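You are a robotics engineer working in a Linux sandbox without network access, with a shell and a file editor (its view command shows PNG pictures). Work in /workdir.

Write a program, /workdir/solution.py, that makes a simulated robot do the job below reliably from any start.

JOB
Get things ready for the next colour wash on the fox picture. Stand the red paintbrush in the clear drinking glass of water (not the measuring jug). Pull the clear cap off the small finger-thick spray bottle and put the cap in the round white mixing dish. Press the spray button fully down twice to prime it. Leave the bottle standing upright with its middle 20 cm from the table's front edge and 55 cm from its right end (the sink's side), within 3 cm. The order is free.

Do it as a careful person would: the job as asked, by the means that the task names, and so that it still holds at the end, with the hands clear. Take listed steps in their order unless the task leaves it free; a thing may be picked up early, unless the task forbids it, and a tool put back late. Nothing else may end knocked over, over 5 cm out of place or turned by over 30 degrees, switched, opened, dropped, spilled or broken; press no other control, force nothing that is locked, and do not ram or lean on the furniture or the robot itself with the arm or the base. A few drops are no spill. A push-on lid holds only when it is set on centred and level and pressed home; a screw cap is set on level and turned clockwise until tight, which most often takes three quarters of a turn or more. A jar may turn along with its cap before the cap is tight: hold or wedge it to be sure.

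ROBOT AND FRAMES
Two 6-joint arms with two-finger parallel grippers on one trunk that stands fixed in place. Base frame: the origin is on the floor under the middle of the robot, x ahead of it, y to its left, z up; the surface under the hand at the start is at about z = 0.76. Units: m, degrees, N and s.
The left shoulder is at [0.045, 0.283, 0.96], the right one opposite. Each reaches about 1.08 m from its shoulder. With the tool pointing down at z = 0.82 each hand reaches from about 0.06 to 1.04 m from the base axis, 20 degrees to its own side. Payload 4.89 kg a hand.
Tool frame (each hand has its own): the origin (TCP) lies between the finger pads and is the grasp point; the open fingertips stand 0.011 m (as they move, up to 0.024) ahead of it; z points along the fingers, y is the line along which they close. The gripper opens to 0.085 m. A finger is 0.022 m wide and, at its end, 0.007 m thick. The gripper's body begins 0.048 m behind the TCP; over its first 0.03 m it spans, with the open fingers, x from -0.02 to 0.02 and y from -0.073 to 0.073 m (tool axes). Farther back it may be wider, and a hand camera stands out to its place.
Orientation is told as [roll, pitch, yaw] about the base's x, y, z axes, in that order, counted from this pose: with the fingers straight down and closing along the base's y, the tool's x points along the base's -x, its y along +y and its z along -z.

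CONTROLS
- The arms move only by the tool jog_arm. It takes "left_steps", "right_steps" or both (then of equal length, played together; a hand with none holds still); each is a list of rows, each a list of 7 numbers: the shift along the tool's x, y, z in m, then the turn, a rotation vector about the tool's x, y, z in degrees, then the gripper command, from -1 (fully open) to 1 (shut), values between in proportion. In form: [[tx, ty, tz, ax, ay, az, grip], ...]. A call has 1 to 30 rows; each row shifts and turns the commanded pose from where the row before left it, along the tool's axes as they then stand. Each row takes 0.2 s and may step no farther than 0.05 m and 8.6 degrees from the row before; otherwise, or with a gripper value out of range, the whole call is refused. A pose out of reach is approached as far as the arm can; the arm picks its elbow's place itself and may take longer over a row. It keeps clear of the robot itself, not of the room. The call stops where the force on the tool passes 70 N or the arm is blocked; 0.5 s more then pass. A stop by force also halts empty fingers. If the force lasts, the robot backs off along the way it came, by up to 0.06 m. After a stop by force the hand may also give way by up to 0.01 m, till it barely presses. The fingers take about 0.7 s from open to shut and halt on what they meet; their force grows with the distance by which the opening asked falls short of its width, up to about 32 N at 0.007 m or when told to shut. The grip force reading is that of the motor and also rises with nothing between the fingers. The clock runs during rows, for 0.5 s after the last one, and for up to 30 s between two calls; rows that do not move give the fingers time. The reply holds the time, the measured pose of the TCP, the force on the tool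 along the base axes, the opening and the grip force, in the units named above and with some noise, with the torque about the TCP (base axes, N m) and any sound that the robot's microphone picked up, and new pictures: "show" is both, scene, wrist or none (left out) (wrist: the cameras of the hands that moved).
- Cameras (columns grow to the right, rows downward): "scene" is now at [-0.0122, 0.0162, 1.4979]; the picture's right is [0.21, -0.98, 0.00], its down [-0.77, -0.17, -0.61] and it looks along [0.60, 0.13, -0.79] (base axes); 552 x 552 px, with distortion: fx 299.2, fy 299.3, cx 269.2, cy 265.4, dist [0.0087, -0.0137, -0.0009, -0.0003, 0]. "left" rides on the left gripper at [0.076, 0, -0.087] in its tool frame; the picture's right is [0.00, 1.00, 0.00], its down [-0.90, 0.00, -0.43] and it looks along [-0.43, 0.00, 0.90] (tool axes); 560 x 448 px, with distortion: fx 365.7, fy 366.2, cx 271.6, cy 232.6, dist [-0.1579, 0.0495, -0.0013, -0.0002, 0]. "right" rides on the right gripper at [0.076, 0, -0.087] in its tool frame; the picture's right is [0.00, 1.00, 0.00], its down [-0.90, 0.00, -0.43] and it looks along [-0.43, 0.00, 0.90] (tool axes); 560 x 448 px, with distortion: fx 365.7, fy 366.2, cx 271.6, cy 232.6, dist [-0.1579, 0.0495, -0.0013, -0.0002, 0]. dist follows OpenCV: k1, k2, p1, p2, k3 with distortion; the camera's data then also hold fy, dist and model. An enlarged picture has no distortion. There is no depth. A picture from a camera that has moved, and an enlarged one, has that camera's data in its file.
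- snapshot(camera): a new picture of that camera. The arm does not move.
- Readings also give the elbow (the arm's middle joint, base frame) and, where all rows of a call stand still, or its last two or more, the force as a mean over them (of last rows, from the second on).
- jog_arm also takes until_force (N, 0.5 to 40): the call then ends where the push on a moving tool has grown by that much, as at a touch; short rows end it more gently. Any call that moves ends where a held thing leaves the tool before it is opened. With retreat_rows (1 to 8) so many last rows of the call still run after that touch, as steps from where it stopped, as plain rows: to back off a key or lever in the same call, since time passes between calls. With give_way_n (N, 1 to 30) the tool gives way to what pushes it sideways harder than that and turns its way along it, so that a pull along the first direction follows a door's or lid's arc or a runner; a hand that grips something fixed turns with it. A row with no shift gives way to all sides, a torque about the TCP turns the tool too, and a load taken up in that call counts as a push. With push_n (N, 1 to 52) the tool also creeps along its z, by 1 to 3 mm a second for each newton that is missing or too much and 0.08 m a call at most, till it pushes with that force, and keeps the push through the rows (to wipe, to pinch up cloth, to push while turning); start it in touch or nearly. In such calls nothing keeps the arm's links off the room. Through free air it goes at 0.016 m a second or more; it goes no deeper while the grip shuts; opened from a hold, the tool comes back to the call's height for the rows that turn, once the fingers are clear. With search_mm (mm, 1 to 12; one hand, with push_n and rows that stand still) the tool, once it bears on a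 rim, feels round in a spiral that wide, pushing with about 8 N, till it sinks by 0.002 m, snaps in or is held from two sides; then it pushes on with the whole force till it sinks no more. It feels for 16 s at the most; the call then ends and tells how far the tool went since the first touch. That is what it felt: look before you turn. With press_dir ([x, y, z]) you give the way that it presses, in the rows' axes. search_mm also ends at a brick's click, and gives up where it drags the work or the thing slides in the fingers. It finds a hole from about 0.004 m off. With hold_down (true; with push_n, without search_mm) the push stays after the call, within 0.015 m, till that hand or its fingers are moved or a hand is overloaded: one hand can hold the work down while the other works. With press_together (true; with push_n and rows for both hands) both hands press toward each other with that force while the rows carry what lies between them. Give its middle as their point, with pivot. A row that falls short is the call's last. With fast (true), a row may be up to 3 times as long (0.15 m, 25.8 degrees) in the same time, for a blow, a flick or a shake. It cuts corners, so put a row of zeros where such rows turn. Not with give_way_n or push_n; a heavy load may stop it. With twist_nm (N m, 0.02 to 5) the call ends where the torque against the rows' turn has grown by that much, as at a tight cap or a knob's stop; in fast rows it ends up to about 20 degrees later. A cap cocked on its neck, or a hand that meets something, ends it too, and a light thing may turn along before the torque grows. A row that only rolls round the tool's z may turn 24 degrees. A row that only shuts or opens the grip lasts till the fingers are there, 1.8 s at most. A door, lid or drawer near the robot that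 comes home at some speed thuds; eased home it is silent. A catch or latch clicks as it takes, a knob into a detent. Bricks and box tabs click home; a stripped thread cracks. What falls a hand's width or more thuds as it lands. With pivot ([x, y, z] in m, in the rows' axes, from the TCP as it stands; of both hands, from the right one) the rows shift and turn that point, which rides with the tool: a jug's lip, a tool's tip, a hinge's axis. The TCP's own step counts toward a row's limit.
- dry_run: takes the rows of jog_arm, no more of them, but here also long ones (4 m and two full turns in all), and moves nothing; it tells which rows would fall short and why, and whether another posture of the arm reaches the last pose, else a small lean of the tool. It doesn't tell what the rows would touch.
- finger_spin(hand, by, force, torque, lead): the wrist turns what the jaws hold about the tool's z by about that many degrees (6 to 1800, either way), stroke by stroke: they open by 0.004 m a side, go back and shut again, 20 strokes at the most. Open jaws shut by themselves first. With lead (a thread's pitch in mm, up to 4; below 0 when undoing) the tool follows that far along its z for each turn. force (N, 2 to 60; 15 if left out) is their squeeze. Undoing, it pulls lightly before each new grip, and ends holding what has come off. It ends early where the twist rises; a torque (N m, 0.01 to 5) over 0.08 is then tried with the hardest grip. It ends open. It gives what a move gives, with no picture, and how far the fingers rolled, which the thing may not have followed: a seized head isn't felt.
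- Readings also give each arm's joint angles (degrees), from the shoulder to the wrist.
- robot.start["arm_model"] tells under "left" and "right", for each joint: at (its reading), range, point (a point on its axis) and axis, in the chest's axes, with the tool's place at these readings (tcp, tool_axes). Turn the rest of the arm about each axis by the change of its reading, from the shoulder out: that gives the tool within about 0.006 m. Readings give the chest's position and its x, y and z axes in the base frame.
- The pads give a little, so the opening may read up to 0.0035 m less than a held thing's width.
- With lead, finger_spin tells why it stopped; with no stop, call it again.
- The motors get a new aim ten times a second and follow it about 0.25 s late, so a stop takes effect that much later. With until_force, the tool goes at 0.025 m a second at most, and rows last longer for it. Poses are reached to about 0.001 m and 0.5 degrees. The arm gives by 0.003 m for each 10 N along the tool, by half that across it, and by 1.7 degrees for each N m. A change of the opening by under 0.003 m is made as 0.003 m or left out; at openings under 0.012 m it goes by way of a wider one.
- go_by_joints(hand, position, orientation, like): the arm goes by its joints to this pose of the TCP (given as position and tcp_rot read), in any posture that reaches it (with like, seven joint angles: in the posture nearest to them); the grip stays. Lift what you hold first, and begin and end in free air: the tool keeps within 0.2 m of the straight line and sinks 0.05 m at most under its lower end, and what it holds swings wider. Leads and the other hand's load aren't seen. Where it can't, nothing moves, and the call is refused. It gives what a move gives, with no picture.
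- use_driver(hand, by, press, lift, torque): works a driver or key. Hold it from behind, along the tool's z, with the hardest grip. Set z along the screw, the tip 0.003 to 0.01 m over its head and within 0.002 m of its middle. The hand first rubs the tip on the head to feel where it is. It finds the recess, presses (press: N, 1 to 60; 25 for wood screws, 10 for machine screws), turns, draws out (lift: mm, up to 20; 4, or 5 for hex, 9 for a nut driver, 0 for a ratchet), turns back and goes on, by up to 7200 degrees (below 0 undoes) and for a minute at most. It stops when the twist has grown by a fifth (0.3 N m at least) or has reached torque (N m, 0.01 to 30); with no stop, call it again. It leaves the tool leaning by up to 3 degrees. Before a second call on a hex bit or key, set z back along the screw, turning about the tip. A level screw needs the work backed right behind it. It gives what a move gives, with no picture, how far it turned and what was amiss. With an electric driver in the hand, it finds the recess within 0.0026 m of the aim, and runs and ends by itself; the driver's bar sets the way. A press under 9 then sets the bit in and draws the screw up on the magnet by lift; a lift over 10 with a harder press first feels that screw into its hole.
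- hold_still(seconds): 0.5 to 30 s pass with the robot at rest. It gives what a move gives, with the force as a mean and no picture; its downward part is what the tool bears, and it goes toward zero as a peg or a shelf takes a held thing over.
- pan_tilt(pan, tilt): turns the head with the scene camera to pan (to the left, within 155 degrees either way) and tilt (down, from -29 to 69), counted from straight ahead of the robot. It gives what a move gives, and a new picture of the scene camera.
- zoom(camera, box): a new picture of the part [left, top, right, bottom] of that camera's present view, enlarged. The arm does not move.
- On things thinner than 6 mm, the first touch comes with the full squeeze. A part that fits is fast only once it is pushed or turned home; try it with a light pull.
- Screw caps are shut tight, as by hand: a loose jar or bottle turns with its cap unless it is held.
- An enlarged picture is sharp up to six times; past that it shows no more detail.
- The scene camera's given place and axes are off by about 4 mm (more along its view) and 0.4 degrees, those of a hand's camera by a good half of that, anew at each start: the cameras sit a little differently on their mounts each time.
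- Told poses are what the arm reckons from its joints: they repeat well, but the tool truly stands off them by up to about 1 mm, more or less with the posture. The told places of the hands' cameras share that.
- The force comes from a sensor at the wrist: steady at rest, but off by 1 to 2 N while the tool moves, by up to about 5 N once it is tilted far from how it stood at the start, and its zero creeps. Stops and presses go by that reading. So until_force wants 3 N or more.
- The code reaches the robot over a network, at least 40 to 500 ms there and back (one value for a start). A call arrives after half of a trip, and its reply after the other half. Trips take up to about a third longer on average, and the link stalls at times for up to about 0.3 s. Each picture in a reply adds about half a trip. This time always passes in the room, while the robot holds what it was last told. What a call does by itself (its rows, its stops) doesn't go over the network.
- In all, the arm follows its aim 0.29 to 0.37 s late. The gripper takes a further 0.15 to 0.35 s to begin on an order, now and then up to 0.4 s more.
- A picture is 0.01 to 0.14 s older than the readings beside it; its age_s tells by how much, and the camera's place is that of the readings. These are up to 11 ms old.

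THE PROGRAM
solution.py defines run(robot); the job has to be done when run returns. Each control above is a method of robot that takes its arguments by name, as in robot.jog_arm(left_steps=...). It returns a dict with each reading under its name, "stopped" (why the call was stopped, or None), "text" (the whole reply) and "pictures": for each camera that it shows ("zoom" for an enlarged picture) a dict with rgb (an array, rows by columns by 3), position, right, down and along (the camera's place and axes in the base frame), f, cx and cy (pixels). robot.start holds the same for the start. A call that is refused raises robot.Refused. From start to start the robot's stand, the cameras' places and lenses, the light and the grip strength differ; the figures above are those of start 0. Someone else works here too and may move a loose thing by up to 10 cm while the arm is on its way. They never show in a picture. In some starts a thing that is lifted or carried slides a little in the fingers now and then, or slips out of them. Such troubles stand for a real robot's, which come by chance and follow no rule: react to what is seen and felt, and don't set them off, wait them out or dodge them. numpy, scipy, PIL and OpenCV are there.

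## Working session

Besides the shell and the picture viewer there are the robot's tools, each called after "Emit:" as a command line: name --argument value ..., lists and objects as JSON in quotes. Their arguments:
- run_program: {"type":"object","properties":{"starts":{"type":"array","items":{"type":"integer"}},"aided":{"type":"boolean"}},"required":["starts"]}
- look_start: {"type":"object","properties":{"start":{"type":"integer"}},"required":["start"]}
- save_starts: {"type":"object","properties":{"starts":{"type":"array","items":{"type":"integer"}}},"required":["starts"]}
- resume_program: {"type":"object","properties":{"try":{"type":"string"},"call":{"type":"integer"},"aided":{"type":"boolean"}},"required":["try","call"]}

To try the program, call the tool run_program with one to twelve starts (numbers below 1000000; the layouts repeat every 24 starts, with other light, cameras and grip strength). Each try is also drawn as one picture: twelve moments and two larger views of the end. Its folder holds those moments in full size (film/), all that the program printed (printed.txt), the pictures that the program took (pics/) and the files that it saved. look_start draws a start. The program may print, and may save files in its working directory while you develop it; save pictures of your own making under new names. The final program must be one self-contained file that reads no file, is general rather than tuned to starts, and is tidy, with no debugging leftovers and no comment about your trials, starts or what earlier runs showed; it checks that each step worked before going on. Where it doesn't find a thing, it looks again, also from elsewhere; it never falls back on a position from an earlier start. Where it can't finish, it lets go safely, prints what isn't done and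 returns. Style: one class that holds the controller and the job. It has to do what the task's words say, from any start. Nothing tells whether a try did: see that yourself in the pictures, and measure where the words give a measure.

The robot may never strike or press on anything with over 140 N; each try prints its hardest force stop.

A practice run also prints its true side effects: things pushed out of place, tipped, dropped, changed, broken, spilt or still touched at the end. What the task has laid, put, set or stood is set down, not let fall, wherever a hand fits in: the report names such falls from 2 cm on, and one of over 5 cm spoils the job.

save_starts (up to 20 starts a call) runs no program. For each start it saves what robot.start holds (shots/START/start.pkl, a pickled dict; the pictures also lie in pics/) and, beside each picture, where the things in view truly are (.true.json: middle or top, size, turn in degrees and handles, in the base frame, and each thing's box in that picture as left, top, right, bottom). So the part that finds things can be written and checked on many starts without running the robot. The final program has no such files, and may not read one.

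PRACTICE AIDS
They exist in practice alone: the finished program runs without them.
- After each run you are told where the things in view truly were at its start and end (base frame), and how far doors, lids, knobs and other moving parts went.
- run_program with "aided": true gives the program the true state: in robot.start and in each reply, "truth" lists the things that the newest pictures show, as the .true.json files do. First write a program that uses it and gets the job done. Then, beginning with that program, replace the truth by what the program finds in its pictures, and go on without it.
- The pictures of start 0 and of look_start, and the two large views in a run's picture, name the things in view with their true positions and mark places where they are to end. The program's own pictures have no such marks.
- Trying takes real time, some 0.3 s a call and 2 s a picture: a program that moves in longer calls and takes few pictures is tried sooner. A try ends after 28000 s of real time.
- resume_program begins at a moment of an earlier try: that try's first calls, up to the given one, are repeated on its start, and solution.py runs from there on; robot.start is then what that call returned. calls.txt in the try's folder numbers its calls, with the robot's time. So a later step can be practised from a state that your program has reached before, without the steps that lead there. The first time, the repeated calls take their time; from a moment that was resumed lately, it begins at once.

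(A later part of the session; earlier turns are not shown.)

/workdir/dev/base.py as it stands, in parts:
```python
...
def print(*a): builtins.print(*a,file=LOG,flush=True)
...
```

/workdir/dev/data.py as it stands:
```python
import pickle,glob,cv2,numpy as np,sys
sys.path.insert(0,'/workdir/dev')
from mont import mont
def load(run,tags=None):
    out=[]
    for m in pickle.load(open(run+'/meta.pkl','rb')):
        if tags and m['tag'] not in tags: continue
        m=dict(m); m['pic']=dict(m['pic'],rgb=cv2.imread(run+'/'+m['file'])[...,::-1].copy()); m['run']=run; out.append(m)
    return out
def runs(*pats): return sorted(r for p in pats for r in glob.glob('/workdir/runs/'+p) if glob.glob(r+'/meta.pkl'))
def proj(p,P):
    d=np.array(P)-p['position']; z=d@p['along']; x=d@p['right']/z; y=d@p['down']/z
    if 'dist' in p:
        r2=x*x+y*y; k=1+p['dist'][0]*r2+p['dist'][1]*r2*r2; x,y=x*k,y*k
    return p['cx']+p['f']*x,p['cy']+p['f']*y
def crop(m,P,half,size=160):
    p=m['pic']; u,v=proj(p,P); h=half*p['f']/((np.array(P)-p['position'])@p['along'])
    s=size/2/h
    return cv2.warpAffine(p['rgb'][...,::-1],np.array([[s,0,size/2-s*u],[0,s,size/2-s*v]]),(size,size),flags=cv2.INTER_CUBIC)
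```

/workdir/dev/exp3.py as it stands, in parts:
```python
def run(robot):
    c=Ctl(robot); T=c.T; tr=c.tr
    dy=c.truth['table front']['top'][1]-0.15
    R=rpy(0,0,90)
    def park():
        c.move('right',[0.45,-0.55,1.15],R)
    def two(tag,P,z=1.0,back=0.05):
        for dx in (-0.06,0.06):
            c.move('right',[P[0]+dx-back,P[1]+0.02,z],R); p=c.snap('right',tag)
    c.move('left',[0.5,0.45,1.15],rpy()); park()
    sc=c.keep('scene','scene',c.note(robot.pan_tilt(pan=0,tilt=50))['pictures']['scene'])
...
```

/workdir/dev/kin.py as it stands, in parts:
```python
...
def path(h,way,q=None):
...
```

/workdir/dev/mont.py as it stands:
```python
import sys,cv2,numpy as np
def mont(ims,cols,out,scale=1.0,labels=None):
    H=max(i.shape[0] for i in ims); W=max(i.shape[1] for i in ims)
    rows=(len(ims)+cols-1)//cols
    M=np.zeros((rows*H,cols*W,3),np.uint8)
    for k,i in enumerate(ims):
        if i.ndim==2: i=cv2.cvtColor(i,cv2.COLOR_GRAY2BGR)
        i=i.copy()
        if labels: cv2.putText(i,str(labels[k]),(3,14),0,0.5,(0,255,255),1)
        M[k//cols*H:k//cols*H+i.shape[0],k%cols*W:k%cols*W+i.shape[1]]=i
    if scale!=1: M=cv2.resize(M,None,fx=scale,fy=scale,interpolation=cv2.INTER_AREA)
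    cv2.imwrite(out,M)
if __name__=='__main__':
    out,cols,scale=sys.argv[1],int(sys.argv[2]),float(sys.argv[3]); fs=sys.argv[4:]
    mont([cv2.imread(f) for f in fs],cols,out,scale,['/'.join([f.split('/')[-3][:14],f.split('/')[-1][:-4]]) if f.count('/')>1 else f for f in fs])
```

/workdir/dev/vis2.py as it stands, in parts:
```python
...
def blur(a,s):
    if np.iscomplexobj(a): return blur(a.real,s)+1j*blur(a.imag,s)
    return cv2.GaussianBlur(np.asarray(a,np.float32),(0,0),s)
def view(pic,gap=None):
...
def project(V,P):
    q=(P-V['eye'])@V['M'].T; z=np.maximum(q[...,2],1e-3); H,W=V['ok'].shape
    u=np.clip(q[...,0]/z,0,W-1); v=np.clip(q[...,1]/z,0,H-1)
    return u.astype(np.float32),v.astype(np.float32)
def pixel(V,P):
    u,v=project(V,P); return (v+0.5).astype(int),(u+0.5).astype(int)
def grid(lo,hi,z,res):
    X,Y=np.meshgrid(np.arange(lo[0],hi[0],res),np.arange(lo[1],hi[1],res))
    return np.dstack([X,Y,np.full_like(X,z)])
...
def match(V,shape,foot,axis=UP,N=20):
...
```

View /workdir/tmp/m.png

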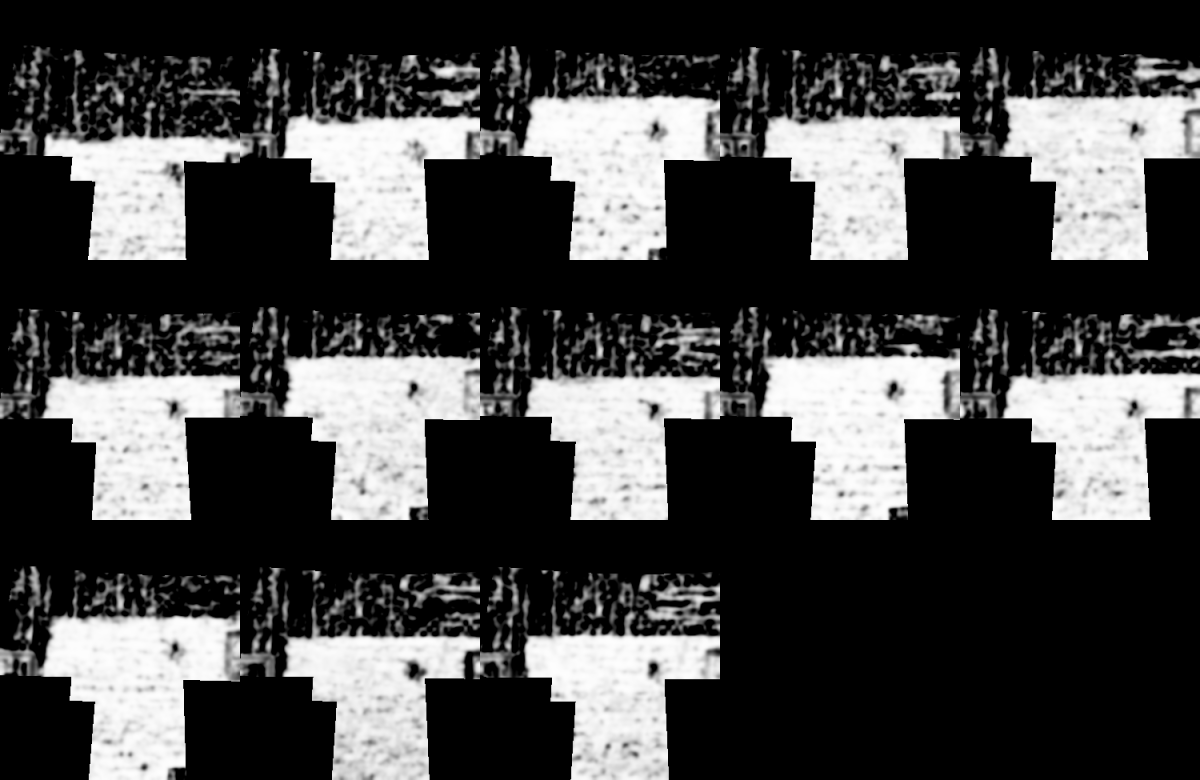

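```bash
cd /workdir; cat > tmp/t10.py <<'E'
import sys; sys.path.insert(0,'dev')
from data import *; from vis2 import *
def sample(V,img,P): return cv2.remap(img,*project(V,P),cv2.INTER_LINEAR)
def flatness(A,B,G):
    a,b=(sample(V,blur(np.log(V['rgb'].mean(2)+15),0.8),G) for V in (A,B))
    a,b=(blur(g,0.8)-blur(g,2.5) for g in (a,b))
    a,b=(g/np.sqrt(blur(g*g,2)+1e-5) for g in (a,b))
    seen=A['ok'][pixel(A,G)]&B['ok'][pixel(B,G)]
    return blur(a*b,2.5)/np.sqrt(blur(a*a,2.5)*blur(b*b,2.5)+1e-3),seen
def heading(a): return np.array([np.cos(np.radians(a)),np.sin(np.radians(a)),0])
def corner(A,B):
    fits=[]
    for turn in range(-10,11,2):
        Q=np.array([heading(turn),heading(turn+90),UP])
        G=grid((-0.3,-0.35),(0.3,0.3),0,0.002)@Q+[0.40,-0.55,TABLE]
        flat,seen=flatness(A,B,G)
        S=((flat-0.5)*seen)[::-1,::-1].cumsum(0).cumsum(1)[::-1,::-1]
        i,j=np.unravel_index(S.argmax(),S.shape)
        fits.append((S[i,j],G[i,j],turn))
    _,P,turn=max(fits,key=lambda f:f[0])
    off=np.arange(-0.02,0.02,0.001)
    def edge(along,across):
        G=P+np.linspace(0.02,0.38,180)[:,None,None]*along+off[:,None]*across
        step=0
        for V in (A,B):
            c=np.log(sample(V,V['rgb'],G)+15); c-=0.8*c.mean(2,keepdims=True); ok=V['ok'][pixel(V,G)].all(1)
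            p=c[ok].mean(0); step=step+np.linalg.norm(p[3:]-p[:-3],axis=1)*ok.mean()
        return step.max(),(off[step.argmax()]+0.0015)*across
    fits=[]
    for t in turn+np.arange(-3,3.1,0.2):
        x,y=heading(t),heading(t+90); (s1,d1),(s2,d2)=edge(x,y),edge(y,x)
        fits.append((s1+s2,P+d1+d2,t,s1,s2))
    return max(fits,key=lambda f:f[0])
for r in runs('010_*','011_*'):
    ms=load(r); A,B=(view(m['pic'],m['width']['right']) for m in ms[:2])
    dy=ms[-1]['truth']['table front']['top'][1]-0.15
    s,P,turn,*q=corner(A,B); g=P+0.2*heading(turn)+0.55*heading(turn+90)
    print(r[-2:],P.round(3),turn.round(1),'goal err',((g[:2]-[0.42,dy])*1000).round(),np.round(q,2))
E
time python3 tmp/t10.py
python3 - <<'E'
import sys; sys.path.insert(0,'/workdir/dev')
from data import *
ims=[]
for r in runs('011_*')[:3]:
    ms=load(r,('brush','heldbrush','overglass','inglassz','inglass'))
    ims+=[m['pic']['rgb'][...,::-1] for m in ms]
mont(ims[:16],4,'/workdir/tmp/m.png',0.6)
E
```

```text
t6 [ 0.221 -0.55   0.76 ] -0.4 goal err [ 5. -1.] [0.37 0.08]
10 [ 0.224 -0.598  0.76 ] 0.0 goal err [4. 2.] [0.43 0.15]
11 [ 0.224 -0.651  0.76 ] 0.0 goal err [ 4. -1.] [0.39 0.13]
12 [ 0.222 -0.599  0.76 ] -0.2 goal err [3. 1.] [0.39 0.13]
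13 [ 0.222 -0.648  0.76 ] 0.0 goal err [2. 2.] [0.52 0.07]
14 [ 0.223 -0.6    0.76 ] 0.0 goal err [ 3. -0.] [0.53 0.13]
15 [ 0.222 -0.649  0.76 ] -0.2 goal err [3. 1.] [0.51 0.15]
16 [ 0.226 -0.598  0.76 ] -0.2 goal err [7. 2.] [0.51 0.1 ]
17 [ 0.219 -0.65   0.76 ] -0.2 goal err [ 0. -0.] [0.58 0.15]
18 [ 0.222 -0.604  0.76 ] -0.4 goal err [ 5. -5.] [0.43 0.11]
19 [ 0.223 -0.651  0.76 ] 0.0 goal err [ 3. -1.] [0.43 0.16]
20 [ 0.219 -0.599  0.76 ] -0.2 goal err [0. 1.] [0.65 0.05]
21 [ 0.224 -0.601  0.76 ] 0.0 goal err [ 4. -1.] [0.67 0.08]
real	0m7.758s
user	0m7.830s
sys	0m0.208s
```

View /workdir/tmp/m.png

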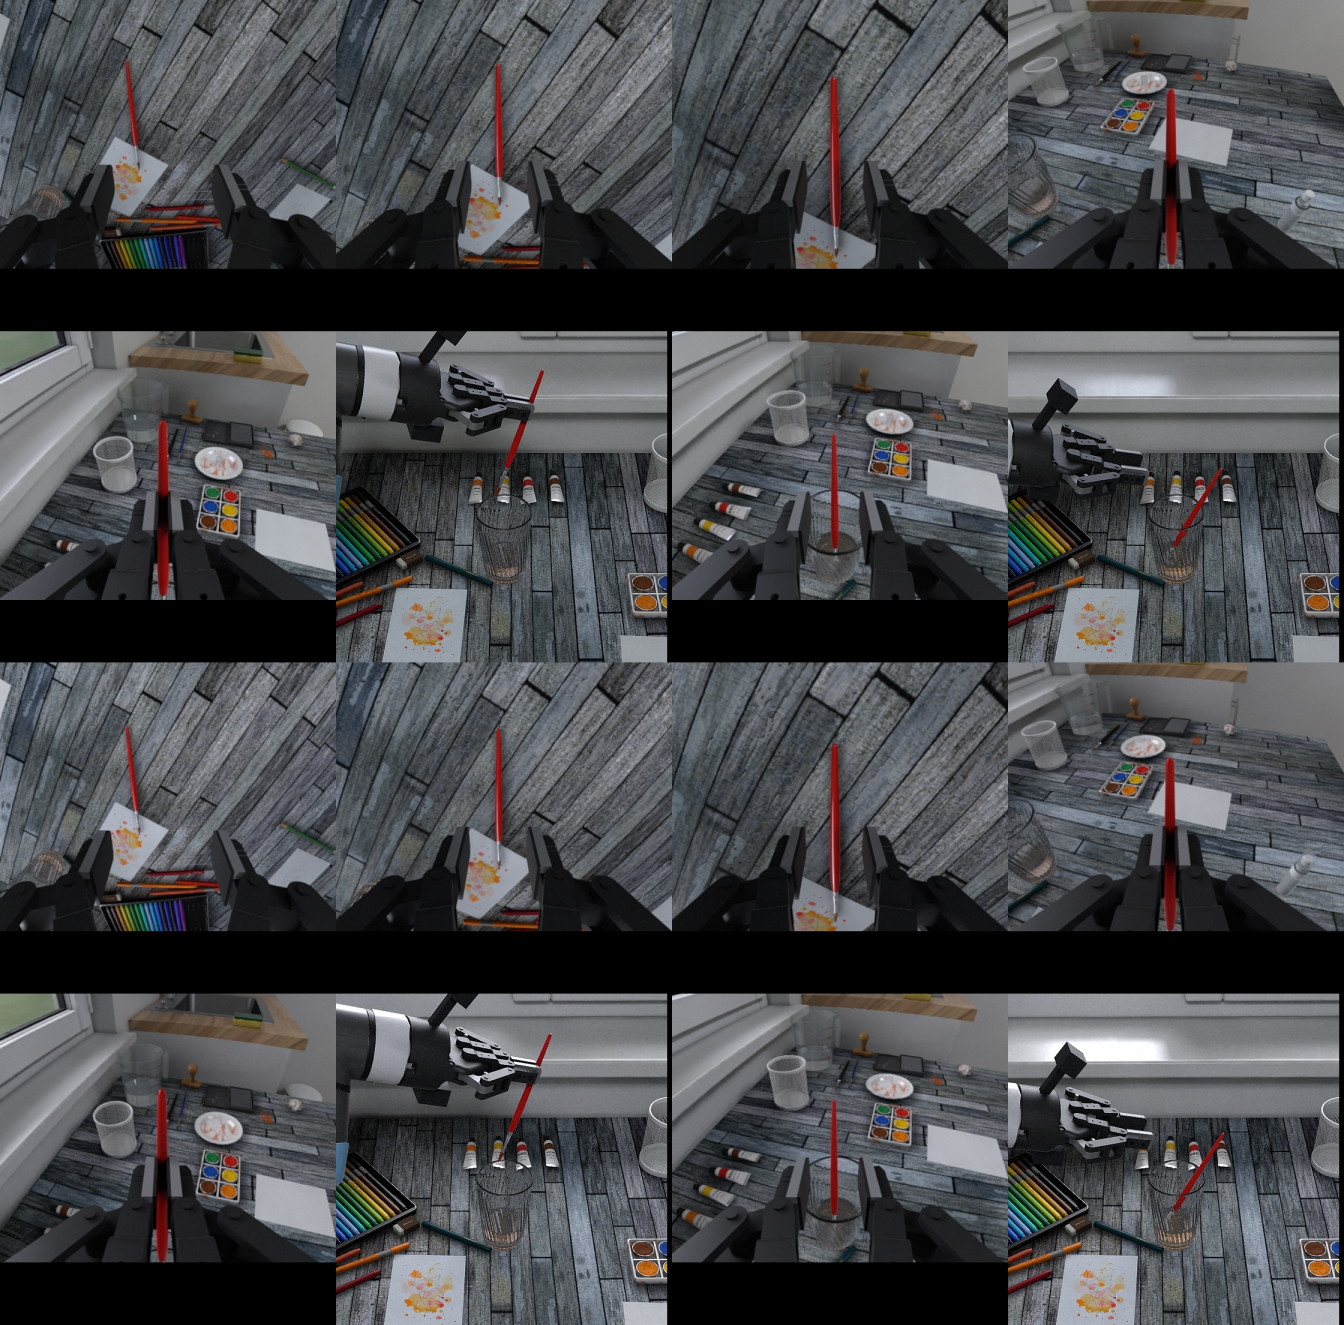

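```bash
cd /workdir; cat > tmp/t11.py <<'E'
import sys,time; sys.path.insert(0,'dev')
from data import *; from vis2 import *
def redness(V):
    rgb=V['rgb']/np.median(V['rgb'][V['ok']],0); rgb*=np.median(V['rgb'])
    return np.clip((rgb[...,0]-rgb[...,1:].max(2))/(rgb[...,0]+10)/0.6,0,1).astype(np.float32)
def find_handle(V,origin,u,v,span,hidden=None):
    red=redness(V)
    s,d=np.meshgrid(np.arange(-0.0125,0.15,0.005),np.arange(-0.008,0.0081,0.002),indexing='ij')
    r=np.interp(s,[0,0.11,0.137],[0.002,0.0045,0.003])
    shape=np.clip((r-abs(d))/0.002+0.5,0,1)*(s>0)*(s<0.137)
    def rate(mid,angle):
        a=np.cos(angle)*u+np.sin(angle)*v; b=np.cos(angle)*v-np.sin(angle)*u
        P=mid[:,None,None]+(s-0.07)[...,None]*a+d[...,None]*b
        at=pixel(V,P); ok=V['ok'][at]
        if hidden is not None: ok=ok&(np.linalg.norm(P-hidden,axis=-1)>0.022)
        x=red[at]*ok; t=shape*ok
        cos=(x*t).sum((1,2))/np.sqrt((x*x).sum((1,2))*(t*t).sum((1,2))+1e-6)
        core=shape[:,4]>0
        full=(x[:,core,3:6].max(2)>0.5).sum(1)/np.maximum(ok[:,core,4].sum(1),core.sum()*(0.9 if hidden is None else 0.55))
        k=(cos*full).argmax()
        return (cos*full)[k],mid[k],angle,a,cos[k],full[k]
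    def plane(c,span,res):
        g=np.arange(-span,span+1e-9,res); return (c+g[:,None,None]*u+g[:,None]*v).reshape(-1,3)
    G=plane(origin,span,0.003); at=pixel(V,G); G=G[(red[at]>0.7)&V['ok'][at]]
    if not len(G): return (0,origin,0,u,0,0),0
    fits=sorted((rate(G,a) for a in np.radians(np.arange(0,360,3))),key=lambda f:-f[0])
    _,mid,angle,*_=fits[0]
    fine=[rate(plane(mid,0.006,0.001),a) for a in angle+np.radians(np.arange(-3,3.1,0.5))]
    back=[rate(plane(mid,0.006,0.001),a) for a in angle+np.pi+np.radians(np.arange(-3,3.1,0.5))]
    f,b=max(fine,key=lambda f:f[0]),max(back,key=lambda f:f[0])
    return (f,b[0]) if f[0]>b[0] else (b,f[0])
X,Y=np.eye(3)[:2]
if __name__=='__main__':
  for r in runs('011_*'):
    ms=load(r); line=r[-2:]; t0=time.time()
    T=ms[8]['truth']['red paintbrush']; C=np.array(T['centre']); az=T['yaw']+90
    for m in [ms[5],ms[7],ms[8]]+[m for m in ms if m['tag']=='brush']:
        V=view(m['pic'],None if m['cam']=='scene' else m['width'][m['cam']])
        (sc,mid,ang,a,cos,full),rev=find_handle(V,np.array([0.6,0.1,0.764]),X,Y,0.4)
        e=(mid+0.022*a-C)[:2]*1000
        line+=' | %.2f/%.2f'%(sc,rev)+(' %3.0f %3.0f %3.0f'%(*e,(np.degrees(ang)-az+180)%360-180) if np.hypot(*e)<30 else ' (%.2f %.2f)'%(cos,full))
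    print(line,round(time.time()-t0))
    for k,m in enumerate(ms):
        if m['tag']=='overglass':
            p,R=m['poses']['left']; V=view(m['pic'])
            (sc,mid,ang,a,cos,full),rev=find_handle(V,p,-R[:,0],R[:,2],0.08,p+0.012*R[:,2])
            C=np.array(ms[k-1]['truth']['red paintbrush']['centre'])
            print('     held %.2f/%.2f'%(sc,rev),((mid+0.022*a-C)*1000).round(),np.degrees(ang).round(1),(R.T@(C-p)).round(4))
E
python3 tmp/t11.py; python3 tmp/t9.py
```

```text
10 | 0.89/0.85   5   2  -0 | 0.94/0.90   4   1  -0 | 0.73/0.70 (0.77 0.95) | 0.95/0.89   0   2   0 | 0.96/0.89   1   2   0 | 0.96/0.89   2   2   0 8
     held 1.00/0.90 [ 0. -0. -1.] -1.0 [-0.0396 -0.0001  0.0202]
11 | 0.81/0.79  -6  -1   0 | 0.95/0.91  -8  -3   0 | 0.81/0.78 (0.82 0.99) | 0.95/0.89   3   2   0 | 0.96/0.89   3   2   0 | 0.94/0.89   6   3  -0 7
     held 0.97/0.86 [ 1. -3. -6.] -1.0 [-0.0407 -0.0003  0.0205]
12 | 0.82/0.80  -3   1   2 | 0.95/0.91  -6  -2   0 | 0.71/0.69 (0.71 1.00) | 0.94/0.88   0   3   0 | 0.94/0.88   2   5   0 | 0.92/0.88   1   4   0 7
     held 0.97/0.87 [ 1. -2. -8.] 0.0 [-0.0402  0.      0.0206]
13 | 0.79/0.76  -9   8   0 | 0.95/0.92 -10   7   0 | 0.77/0.72 (0.84 0.92) | 0.95/0.90   1   2   1 | 0.95/0.90   1   1   0 | 0.94/0.88   2   1   0 7
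     held 0.92/0.80 [-1.  7. -8.] -2.0 [-0.0406  0.0007  0.0204]
14 | 0.90/0.89   6   7  -0 | 0.94/0.91   2   5   0 | 0.72/0.69 (0.70 1.04) | 0.94/0.88  -2   1   0 | 0.94/0.89   1   3   0 | 0.93/0.89   4   5   0 6
15 | 0.87/0.84   2  -5  -0 | 0.95/0.92  -2  -7   0 | 0.80/0.79 (0.85 0.95) | 0.94/0.89   1   3   0 | 0.94/0.89   1   2   0 | 0.93/0.89   2   3   0 7
     held 1.02/0.90 [ 3. -9.  0.] -0.5 [-0.0411  0.0005  0.0201]
16 | 0.91/0.88   3   1   0 | 0.95/0.93   3   1   0 | 0.72/0.69 (0.70 1.04) | 0.95/0.88  -1   2   0 | 0.95/0.89  -1   2   0 | 0.94/0.88   1   3   0 6
     held 1.01/0.88 [ 0. -1. -2.] -1.0 [-0.0411  0.      0.02  ]
17 | 0.87/0.84   1   2  -0 | 0.95/0.92  -3  -0   0 | 0.83/0.82 (0.84 0.99) | 0.95/0.91   5  -2   0 | 0.94/0.91   4  -2   1 | 0.92/0.90   4  -3  -0 6
     held 1.04/0.91 [ 1. -3. -2.] -1.5 [-0.041  -0.0002  0.0204]
18 | 0.92/0.89   6   3   1 | 0.95/0.91   2   0   0 | 0.70/0.69 (0.70 1.00) | 0.95/0.91   1  -1   0 | 0.94/0.91   2   0   1 | 0.94/0.89   5  -0  -0 6
     held 1.01/0.88 [-1.  1.  1.] -1.0 [-0.0404 -0.0011  0.0196]
19 | 0.87/0.82  -2  -2   0 | 0.95/0.92  -3  -3   0 | 0.81/0.79 (0.86 0.95) | 0.94/0.89   2   1   0 | 0.93/0.89   1   1   0 | 0.91/0.87   2   1   0 7
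     held 0.99/0.86 [-0. -2. -4.] -1.0 [-0.04   -0.0007  0.0207]
20 | 0.92/0.90   7   6   0 | 0.93/0.91   0   1   0 | 0.74/0.71 (0.72 1.04) | 0.95/0.90   0  -1   0 | 0.95/0.90   2  -1  -0 | 0.94/0.89   2  -0   0 6
     held 1.03/0.90 [-0.  0.  6.] 357.5 [-0.0409 -0.0003  0.0205]
21 | 0.89/0.88   3   4   0 | 0.94/0.91  -3  -0   0 | 0.75/0.74 (0.73 1.03) | 0.95/0.91   0   0   0 | 0.94/0.91   1   1   1 | 0.91/0.90   3   3   1 6
     held 1.05/0.91 [-0. -0.  1.] -1.0 [-0.0413 -0.0003  0.02  ]
11 |up 0.63/0.32(0.9) nan/0.28(0.0) |near 0.51/0.45(0.1) nan/0.26(0.0) |down 0.33/0.44(0.9) nan/0.56(0.0) |far 0.26/0.55(0.0) nan/0.48(0.0) |up 0.59/0.20(0.9) nan/0.27(0.0)
13 |up 0.69/0.30(0.9) nan/0.25(0.0) |near 0.41/0.33(0.0) nan/0.29(0.0) |down 0.38/0.47(0.8) nan/0.64(0.0) |far 0.34/0.48(0.1) nan/0.45(0.0) |up 0.65/0.32(0.9) nan/0.23(0.0)
15 |up 0.66/0.33(0.9) nan/0.21(0.0) |near 0.57/0.41(0.0) nan/0.25(0.0) |down 0.31/0.30(0.9) nan/0.48(0.0) |far 0.25/0.68(0.0) nan/0.43(0.0) |up 0.57/0.27(0.9) nan/0.21(0.0)
18 |up 0.63/0.49(0.9) nan/0.26(0.0) |near 0.51/0.96(0.0) nan/0.21(0.0) |down 0.28/0.69(0.8) nan/0.56(0.0) |far 0.51/1.08(0.0) nan/0.37(0.0) |up 0.68/0.38(0.9) nan/0.24(0.0)
19 |up 0.65/0.32(0.9) nan/0.29(0.0) |near 0.43/0.50(0.0) nan/0.29(0.0) |down 0.39/0.60(0.9) nan/0.62(0.0) |far -0.06/0.91(0.0) nan/0.51(0.0) |up 0.63/0.31(0.9) nan/0.27(0.0)/workdir/tmp/t9.py:19: RuntimeWarning: invalid value encountered in scalar divide
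  return [(A*B)[m].sum()/(B*B)[m].sum() for m in masks]+[cov]
```

```bash
cd /workdir; cat > tmp/t12.py <<'E'
import sys; sys.path.insert(0,'dev')
from data import *; from vis2 import *
L=lambda V:np.log(V['rgb'].mean(2)+15)
ims=[]
for r in runs('012_*'):
    A=load(r,('refhand',)); B=load(r,('nowhand',)); t=B[-1]['truth']['spray bottle cap']; C=np.array(t['centre'])
    print(r[-2:],C,t['tilt'],t['yaw'],[np.round((np.array(a['pic']['position'])-b['pic']['position'])*1000,1) for a,b in zip(A,B)])
    for a,b in zip(A,B):
        a,b=view(a['pic']),view(b['pic']); d=L(b)-L(a)
        im=cv2.cvtColor((128+400*(d-np.median(d))).clip(0,255).astype(np.uint8),cv2.COLOR_GRAY2BGR)
        u,v=project(b,C); cv2.circle(im,(int(u),int(v)),30,(0,255,255),1); ims.append(im)
mont(ims[:12],3,'tmp/m.png',0.7)
E
python3 tmp/t12.py
```

```text
10 [ 0.65 -0.32  0.77] 90 -122.0 [array([0.6, 0.8, 0. ]), array([0.8, 0.8, 0.4]), array([0.5, 0.9, 1.4])]
11 [ 0.527 -0.231  0.773] 180 96.0 [array([-0.4, -0.6, -0.5]), array([-0.5, -1.3, -0.1]), array([-0.8, -0.6, -0.5])]
12 [ 0.525 -0.185  0.77 ] 90 -102.0 [array([0. , 0.7, 1.3]), array([-0.4,  0.4,  0.3]), array([-0.2,  0.8,  0.3])]
13 [ 0.536 -0.215  0.77 ] 90 -55.0 [array([ 0. ,  0.7, -0.4]), array([0.1, 0.3, 0. ]), array([ 0.1,  0.6, -0.1])]
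18 [ 0.63  -0.321  0.77 ] 90 26.0 [array([0. , 0.1, 0.4]), array([0. , 0.1, 0. ]), array([ 0.1, -0.2,  0.7])]
19 [ 0.659 -0.416  0.772] 180 101.0 [array([-0.3, -0.3, -1. ]), array([-0.3, -0.7, -0.3]), array([0.3, 0.4, 0.5])]
```

View /workdir/tmp/m.png

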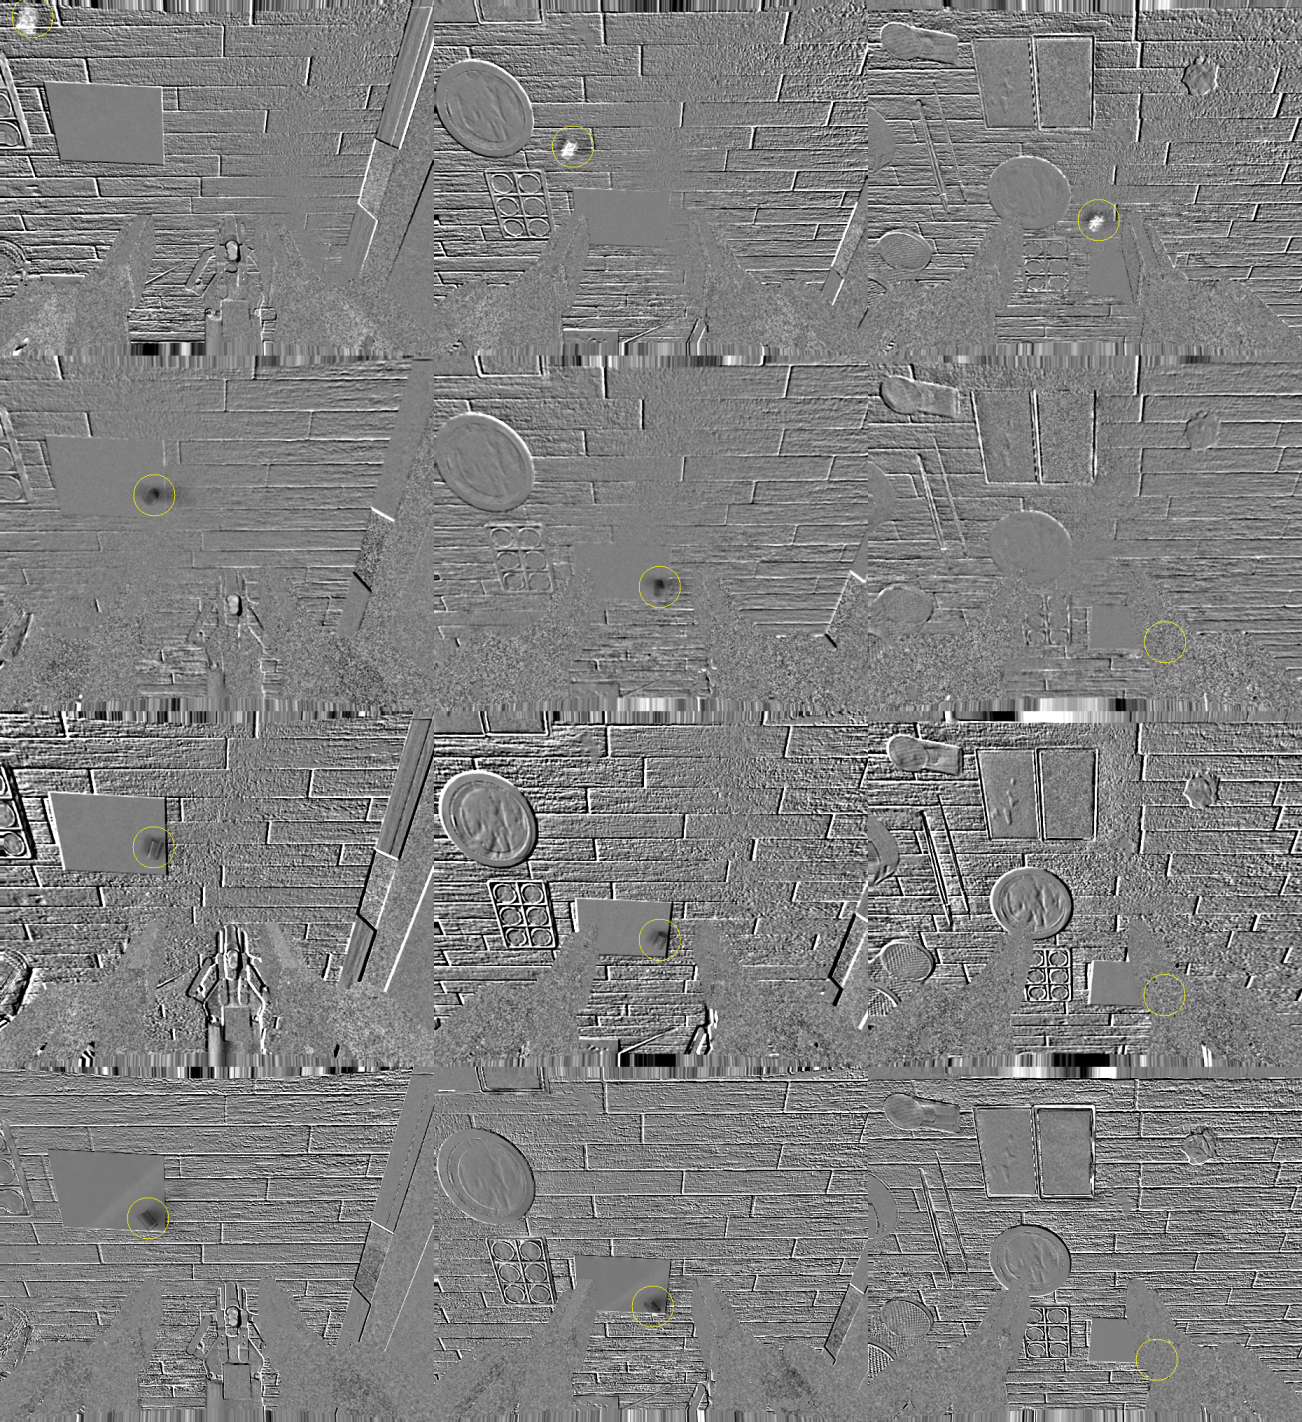

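```bash
cd /workdir; cat > tmp/t12.py <<'E'
import sys,time; sys.path.insert(0,'dev')
from data import *; from vis2 import *
L=lambda V:np.log(V['rgb'].mean(2)+15)
CAP=dict(rings=[(0.0092,-0.0125,180,0),(0.0092,0.0125,180,0)],sides=[(0.0093,-0.0115,0.0115)])
def change(a,b,ecc=True):
    H=a['M']@(np.eye(3)+np.outer(b['eye']-a['eye'],UP)/(TABLE-b['eye'][2]))@np.linalg.inv(b['M'])
    la,lb=L(a),L(b); ok=a['ok']&b['ok']; H=(H/H[2,2]).astype(np.float32)
    if ecc: H=cv2.findTransformECC(lb,la,H,cv2.MOTION_HOMOGRAPHY,(3,20,1e-5),ok.astype(np.uint8),3)[1]
    d=lb-cv2.warpPerspective(la,H,ok.shape[::-1],flags=cv2.INTER_CUBIC|cv2.WARP_INVERSE_MAP,borderMode=cv2.BORDER_REPLICATE)
    ok=cv2.erode(ok.astype(np.uint8),np.ones((9,9)))>0
    return dict(b,ok=ok,d=(d-np.median(d[ok]))*ok)
def setf(V,s,eps,mode):
    l=blur(V['d'],s); g=(cv2.Sobel(l,-1,1,0)+1j*cv2.Sobel(l,-1,0,1))*s/8*V['ok']; e=abs(g)**2
    V['edges']=None,(blur(g*g/(e+eps**2),s) if mode else blur(g*g,s)/(blur(e,s)+eps**2))
def fit(Vs,C,span):
    res=[]
    for az in [None,*range(0,180,10)]:
        axis=UP if az is None else np.array([np.cos(np.radians(az)),np.sin(np.radians(az)),0])
        G=grid(C-span,C+span,TABLE+(0.0125 if az is None else 0.0095),0.001).reshape(-1,3)
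        r=[match(V,CAP,G,axis) for V in Vs]
        s=sum(a for a,b in r)/np.maximum(sum(b for a,b in r),0.8); S=s.mean(0)
        k=S.argmax(); res.append((S[k],az,((G[k]-C)[:2]*1000).round(),s[:,k].round(2)))
    return sorted(res,key=lambda o:-o[0]),res[0]
ims=[]
for tag in ('nowhand','endhand'):
  for r in runs('012_*'):
    A=load(r,('refhand',)); B=load(r,(tag,)); t=B[-1]['truth']['spray bottle cap']; C=np.array(t['centre'])
    Vs=[change(view(a['pic'],0.05),view(b['pic'],0.05)) for a,b in zip(A,B)]; out=[]
    for V in Vs:
        im=cv2.cvtColor((128+400*V['d']).clip(0,255).astype(np.uint8),cv2.COLOR_GRAY2BGR)
        u,v=project(V,C); cv2.circle(im,(int(u),int(v)),30,(0,255,255),1); ims.append(im[:330])
    for s,eps,mode in [(0.8,0.008,0),(0.8,0.008,1)]:
        for V in Vs: setf(V,s,eps,mode)
        res,up=fit(Vs,C,0.015); null=fit(Vs,C+[-0.05,0,0],0.015)[0][0][0]; out.append('%.2f %s %s (up %.2f null %.2f)'%(*res[0][:3],up[0],null))
    print(r[-2:],t['tilt'],t['yaw']%180,' | '.join(out),res[0][3])
mont(ims[:18],3,'tmp/m.png',0.7)
E
python3 tmp/t12.py; python3 tmp/t8.py 2>&1 | head -12; python3 tmp/t12.py >/dev/null
```

```text
10 90 58.0 0.32 60 [6. 3.] (up 0.28 null 0.23) | 0.28 60 [6. 3.] (up 0.24 null 0.18) [0.11 0.23 0.43 0.33]
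11 180 96.0 0.46 None [2. 1.] (up 0.46 null 0.15) | 0.42 None [2. 1.] (up 0.42 null 0.12) [0.49 0.28 0.57 0.33]
12 90 78.0 0.40 70 [0. 2.] (up 0.26 null 0.17) | 0.36 70 [0. 2.] (up 0.21 null 0.14) [0.42 0.11 0.26 0.63]
13 90 125.0 0.43 120 [2. 2.] (up 0.18 null 0.18) | 0.36 120 [2. 2.] (up 0.16 null 0.15) [0.3  0.22 0.54 0.36]
18 90 26.0 0.39 120 [-1. -4.] (up 0.27 null 0.13) | 0.35 120 [-1. -4.] (up 0.23 null 0.11) [0.29 0.27 0.47 0.38]
19 180 101.0 0.35 None [1. 0.] (up 0.35 null 0.22) | 0.29 None [1. 0.] (up 0.29 null 0.18) [0.27 0.3  0.34 0.23]
10 90 60.0 0.29 70 [8. 5.] (up 0.20 null 0.15) | 0.26 70 [8. 5.] (up 0.17 null 0.13) [0.31 0.06 0.39 0.28]
11 180 90.0 0.46 None [6. 2.] (up 0.46 null 0.11) | 0.41 None [6. 2.] (up 0.41 null 0.10) [0.33 0.3  0.35 0.65]
12 90 90.0 0.43 90 [0. 3.] (up 0.12 null 0.19) | 0.37 90 [0. 3.] (up 0.11 null 0.17) [0.42 0.03 0.48 0.55]
13 90 123.0 0.32 120 [3. 2.] (up 0.12 null 0.18) | 0.25 120 [3. 2.] (up 0.10 null 0.14) [0.14 0.18 0.47 0.19]
18 90 0.0 0.46 90 [ 2. -1.] (up 0.15 null 0.12) | 0.41 90 [ 2. -1.] (up 0.14 null 0.12) [0.4  0.19 0.5  0.54]
19 180 90.0 0.30 None [1. 1.] (up 0.30 null 0.29) | 0.27 None [1. 1.] (up 0.27 null 0.25) [ 0.47  0.1   0.56 -0.04]
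10 90 58.0 0.33 60 [4. 0.] (up 0.19) | 0.29 60 [4. 0.] (up 0.16) | 0.42 60 [4. 0.] (up 0.22)
11 180 96.0 0.38 None [-7. -3.] (up 0.38) | 0.27 None [-7. -2.] (up 0.27) | 0.45 None [-7. -3.] (up 0.45)
12 90 78.0 0.39 70 [-6. -2.] (up 0.20) | 0.27 70 [-8. -2.] (up 0.13) | 0.38 70 [-8. -2.] (up 0.18)
13 90 125.0 0.35 130 [-8.  6.] (up 0.12) | 0.23 130 [-8.  6.] (up 0.09) | 0.33 130 [-8.  6.] (up 0.12)
18 90 26.0 0.29 10 [-6. -2.] (up 0.17) | 0.25 0 [-4. -2.] (up 0.13) | 0.31 120 [ 7. -4.] (up 0.15)
19 180 101.0 0.42 150 [ 1. -6.] (up 0.38) | 0.35 150 [ 2. -6.] (up 0.33) | 0.43 150 [ 1. -6.] (up 0.41)
10 90 60.0 0.49 60 [3. 0.] (up 0.20) | 0.37 60 [3. 0.] (up 0.15) | 0.52 60 [3. 0.] (up 0.19)
11 180 90.0 0.53 150 [-5. -3.] (up 0.51) | 0.41 150 [-4. -4.] (up 0.38) | 0.56 150 [-5. -3.] (up 0.53)
12 90 90.0 0.45 90 [-6.  0.] (up 0.19) | 0.33 90 [-6.  0.] (up 0.15) | 0.46 90 [-6.  0.] (up 0.20)
13 90 123.0 0.32 130 [-10.   8.] (up 0.17) | 0.23 130 [-10.   8.] (up 0.13) | 0.31 130 [-9.  8.] (up 0.18)
18 90 0.0 0.47 90 [ 9. -1.] (up 0.21) | 0.35 90 [ 9. -1.] (up 0.15) | 0.47 90 [ 9. -1.] (up 0.21)
19 180 90.0 0.39 70 [ 9. 15.] (up 0.29) | 0.34 70 [ 9. 15.] (up 0.22) | 0.39 70 [ 9. 15.] (up 0.30)
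```

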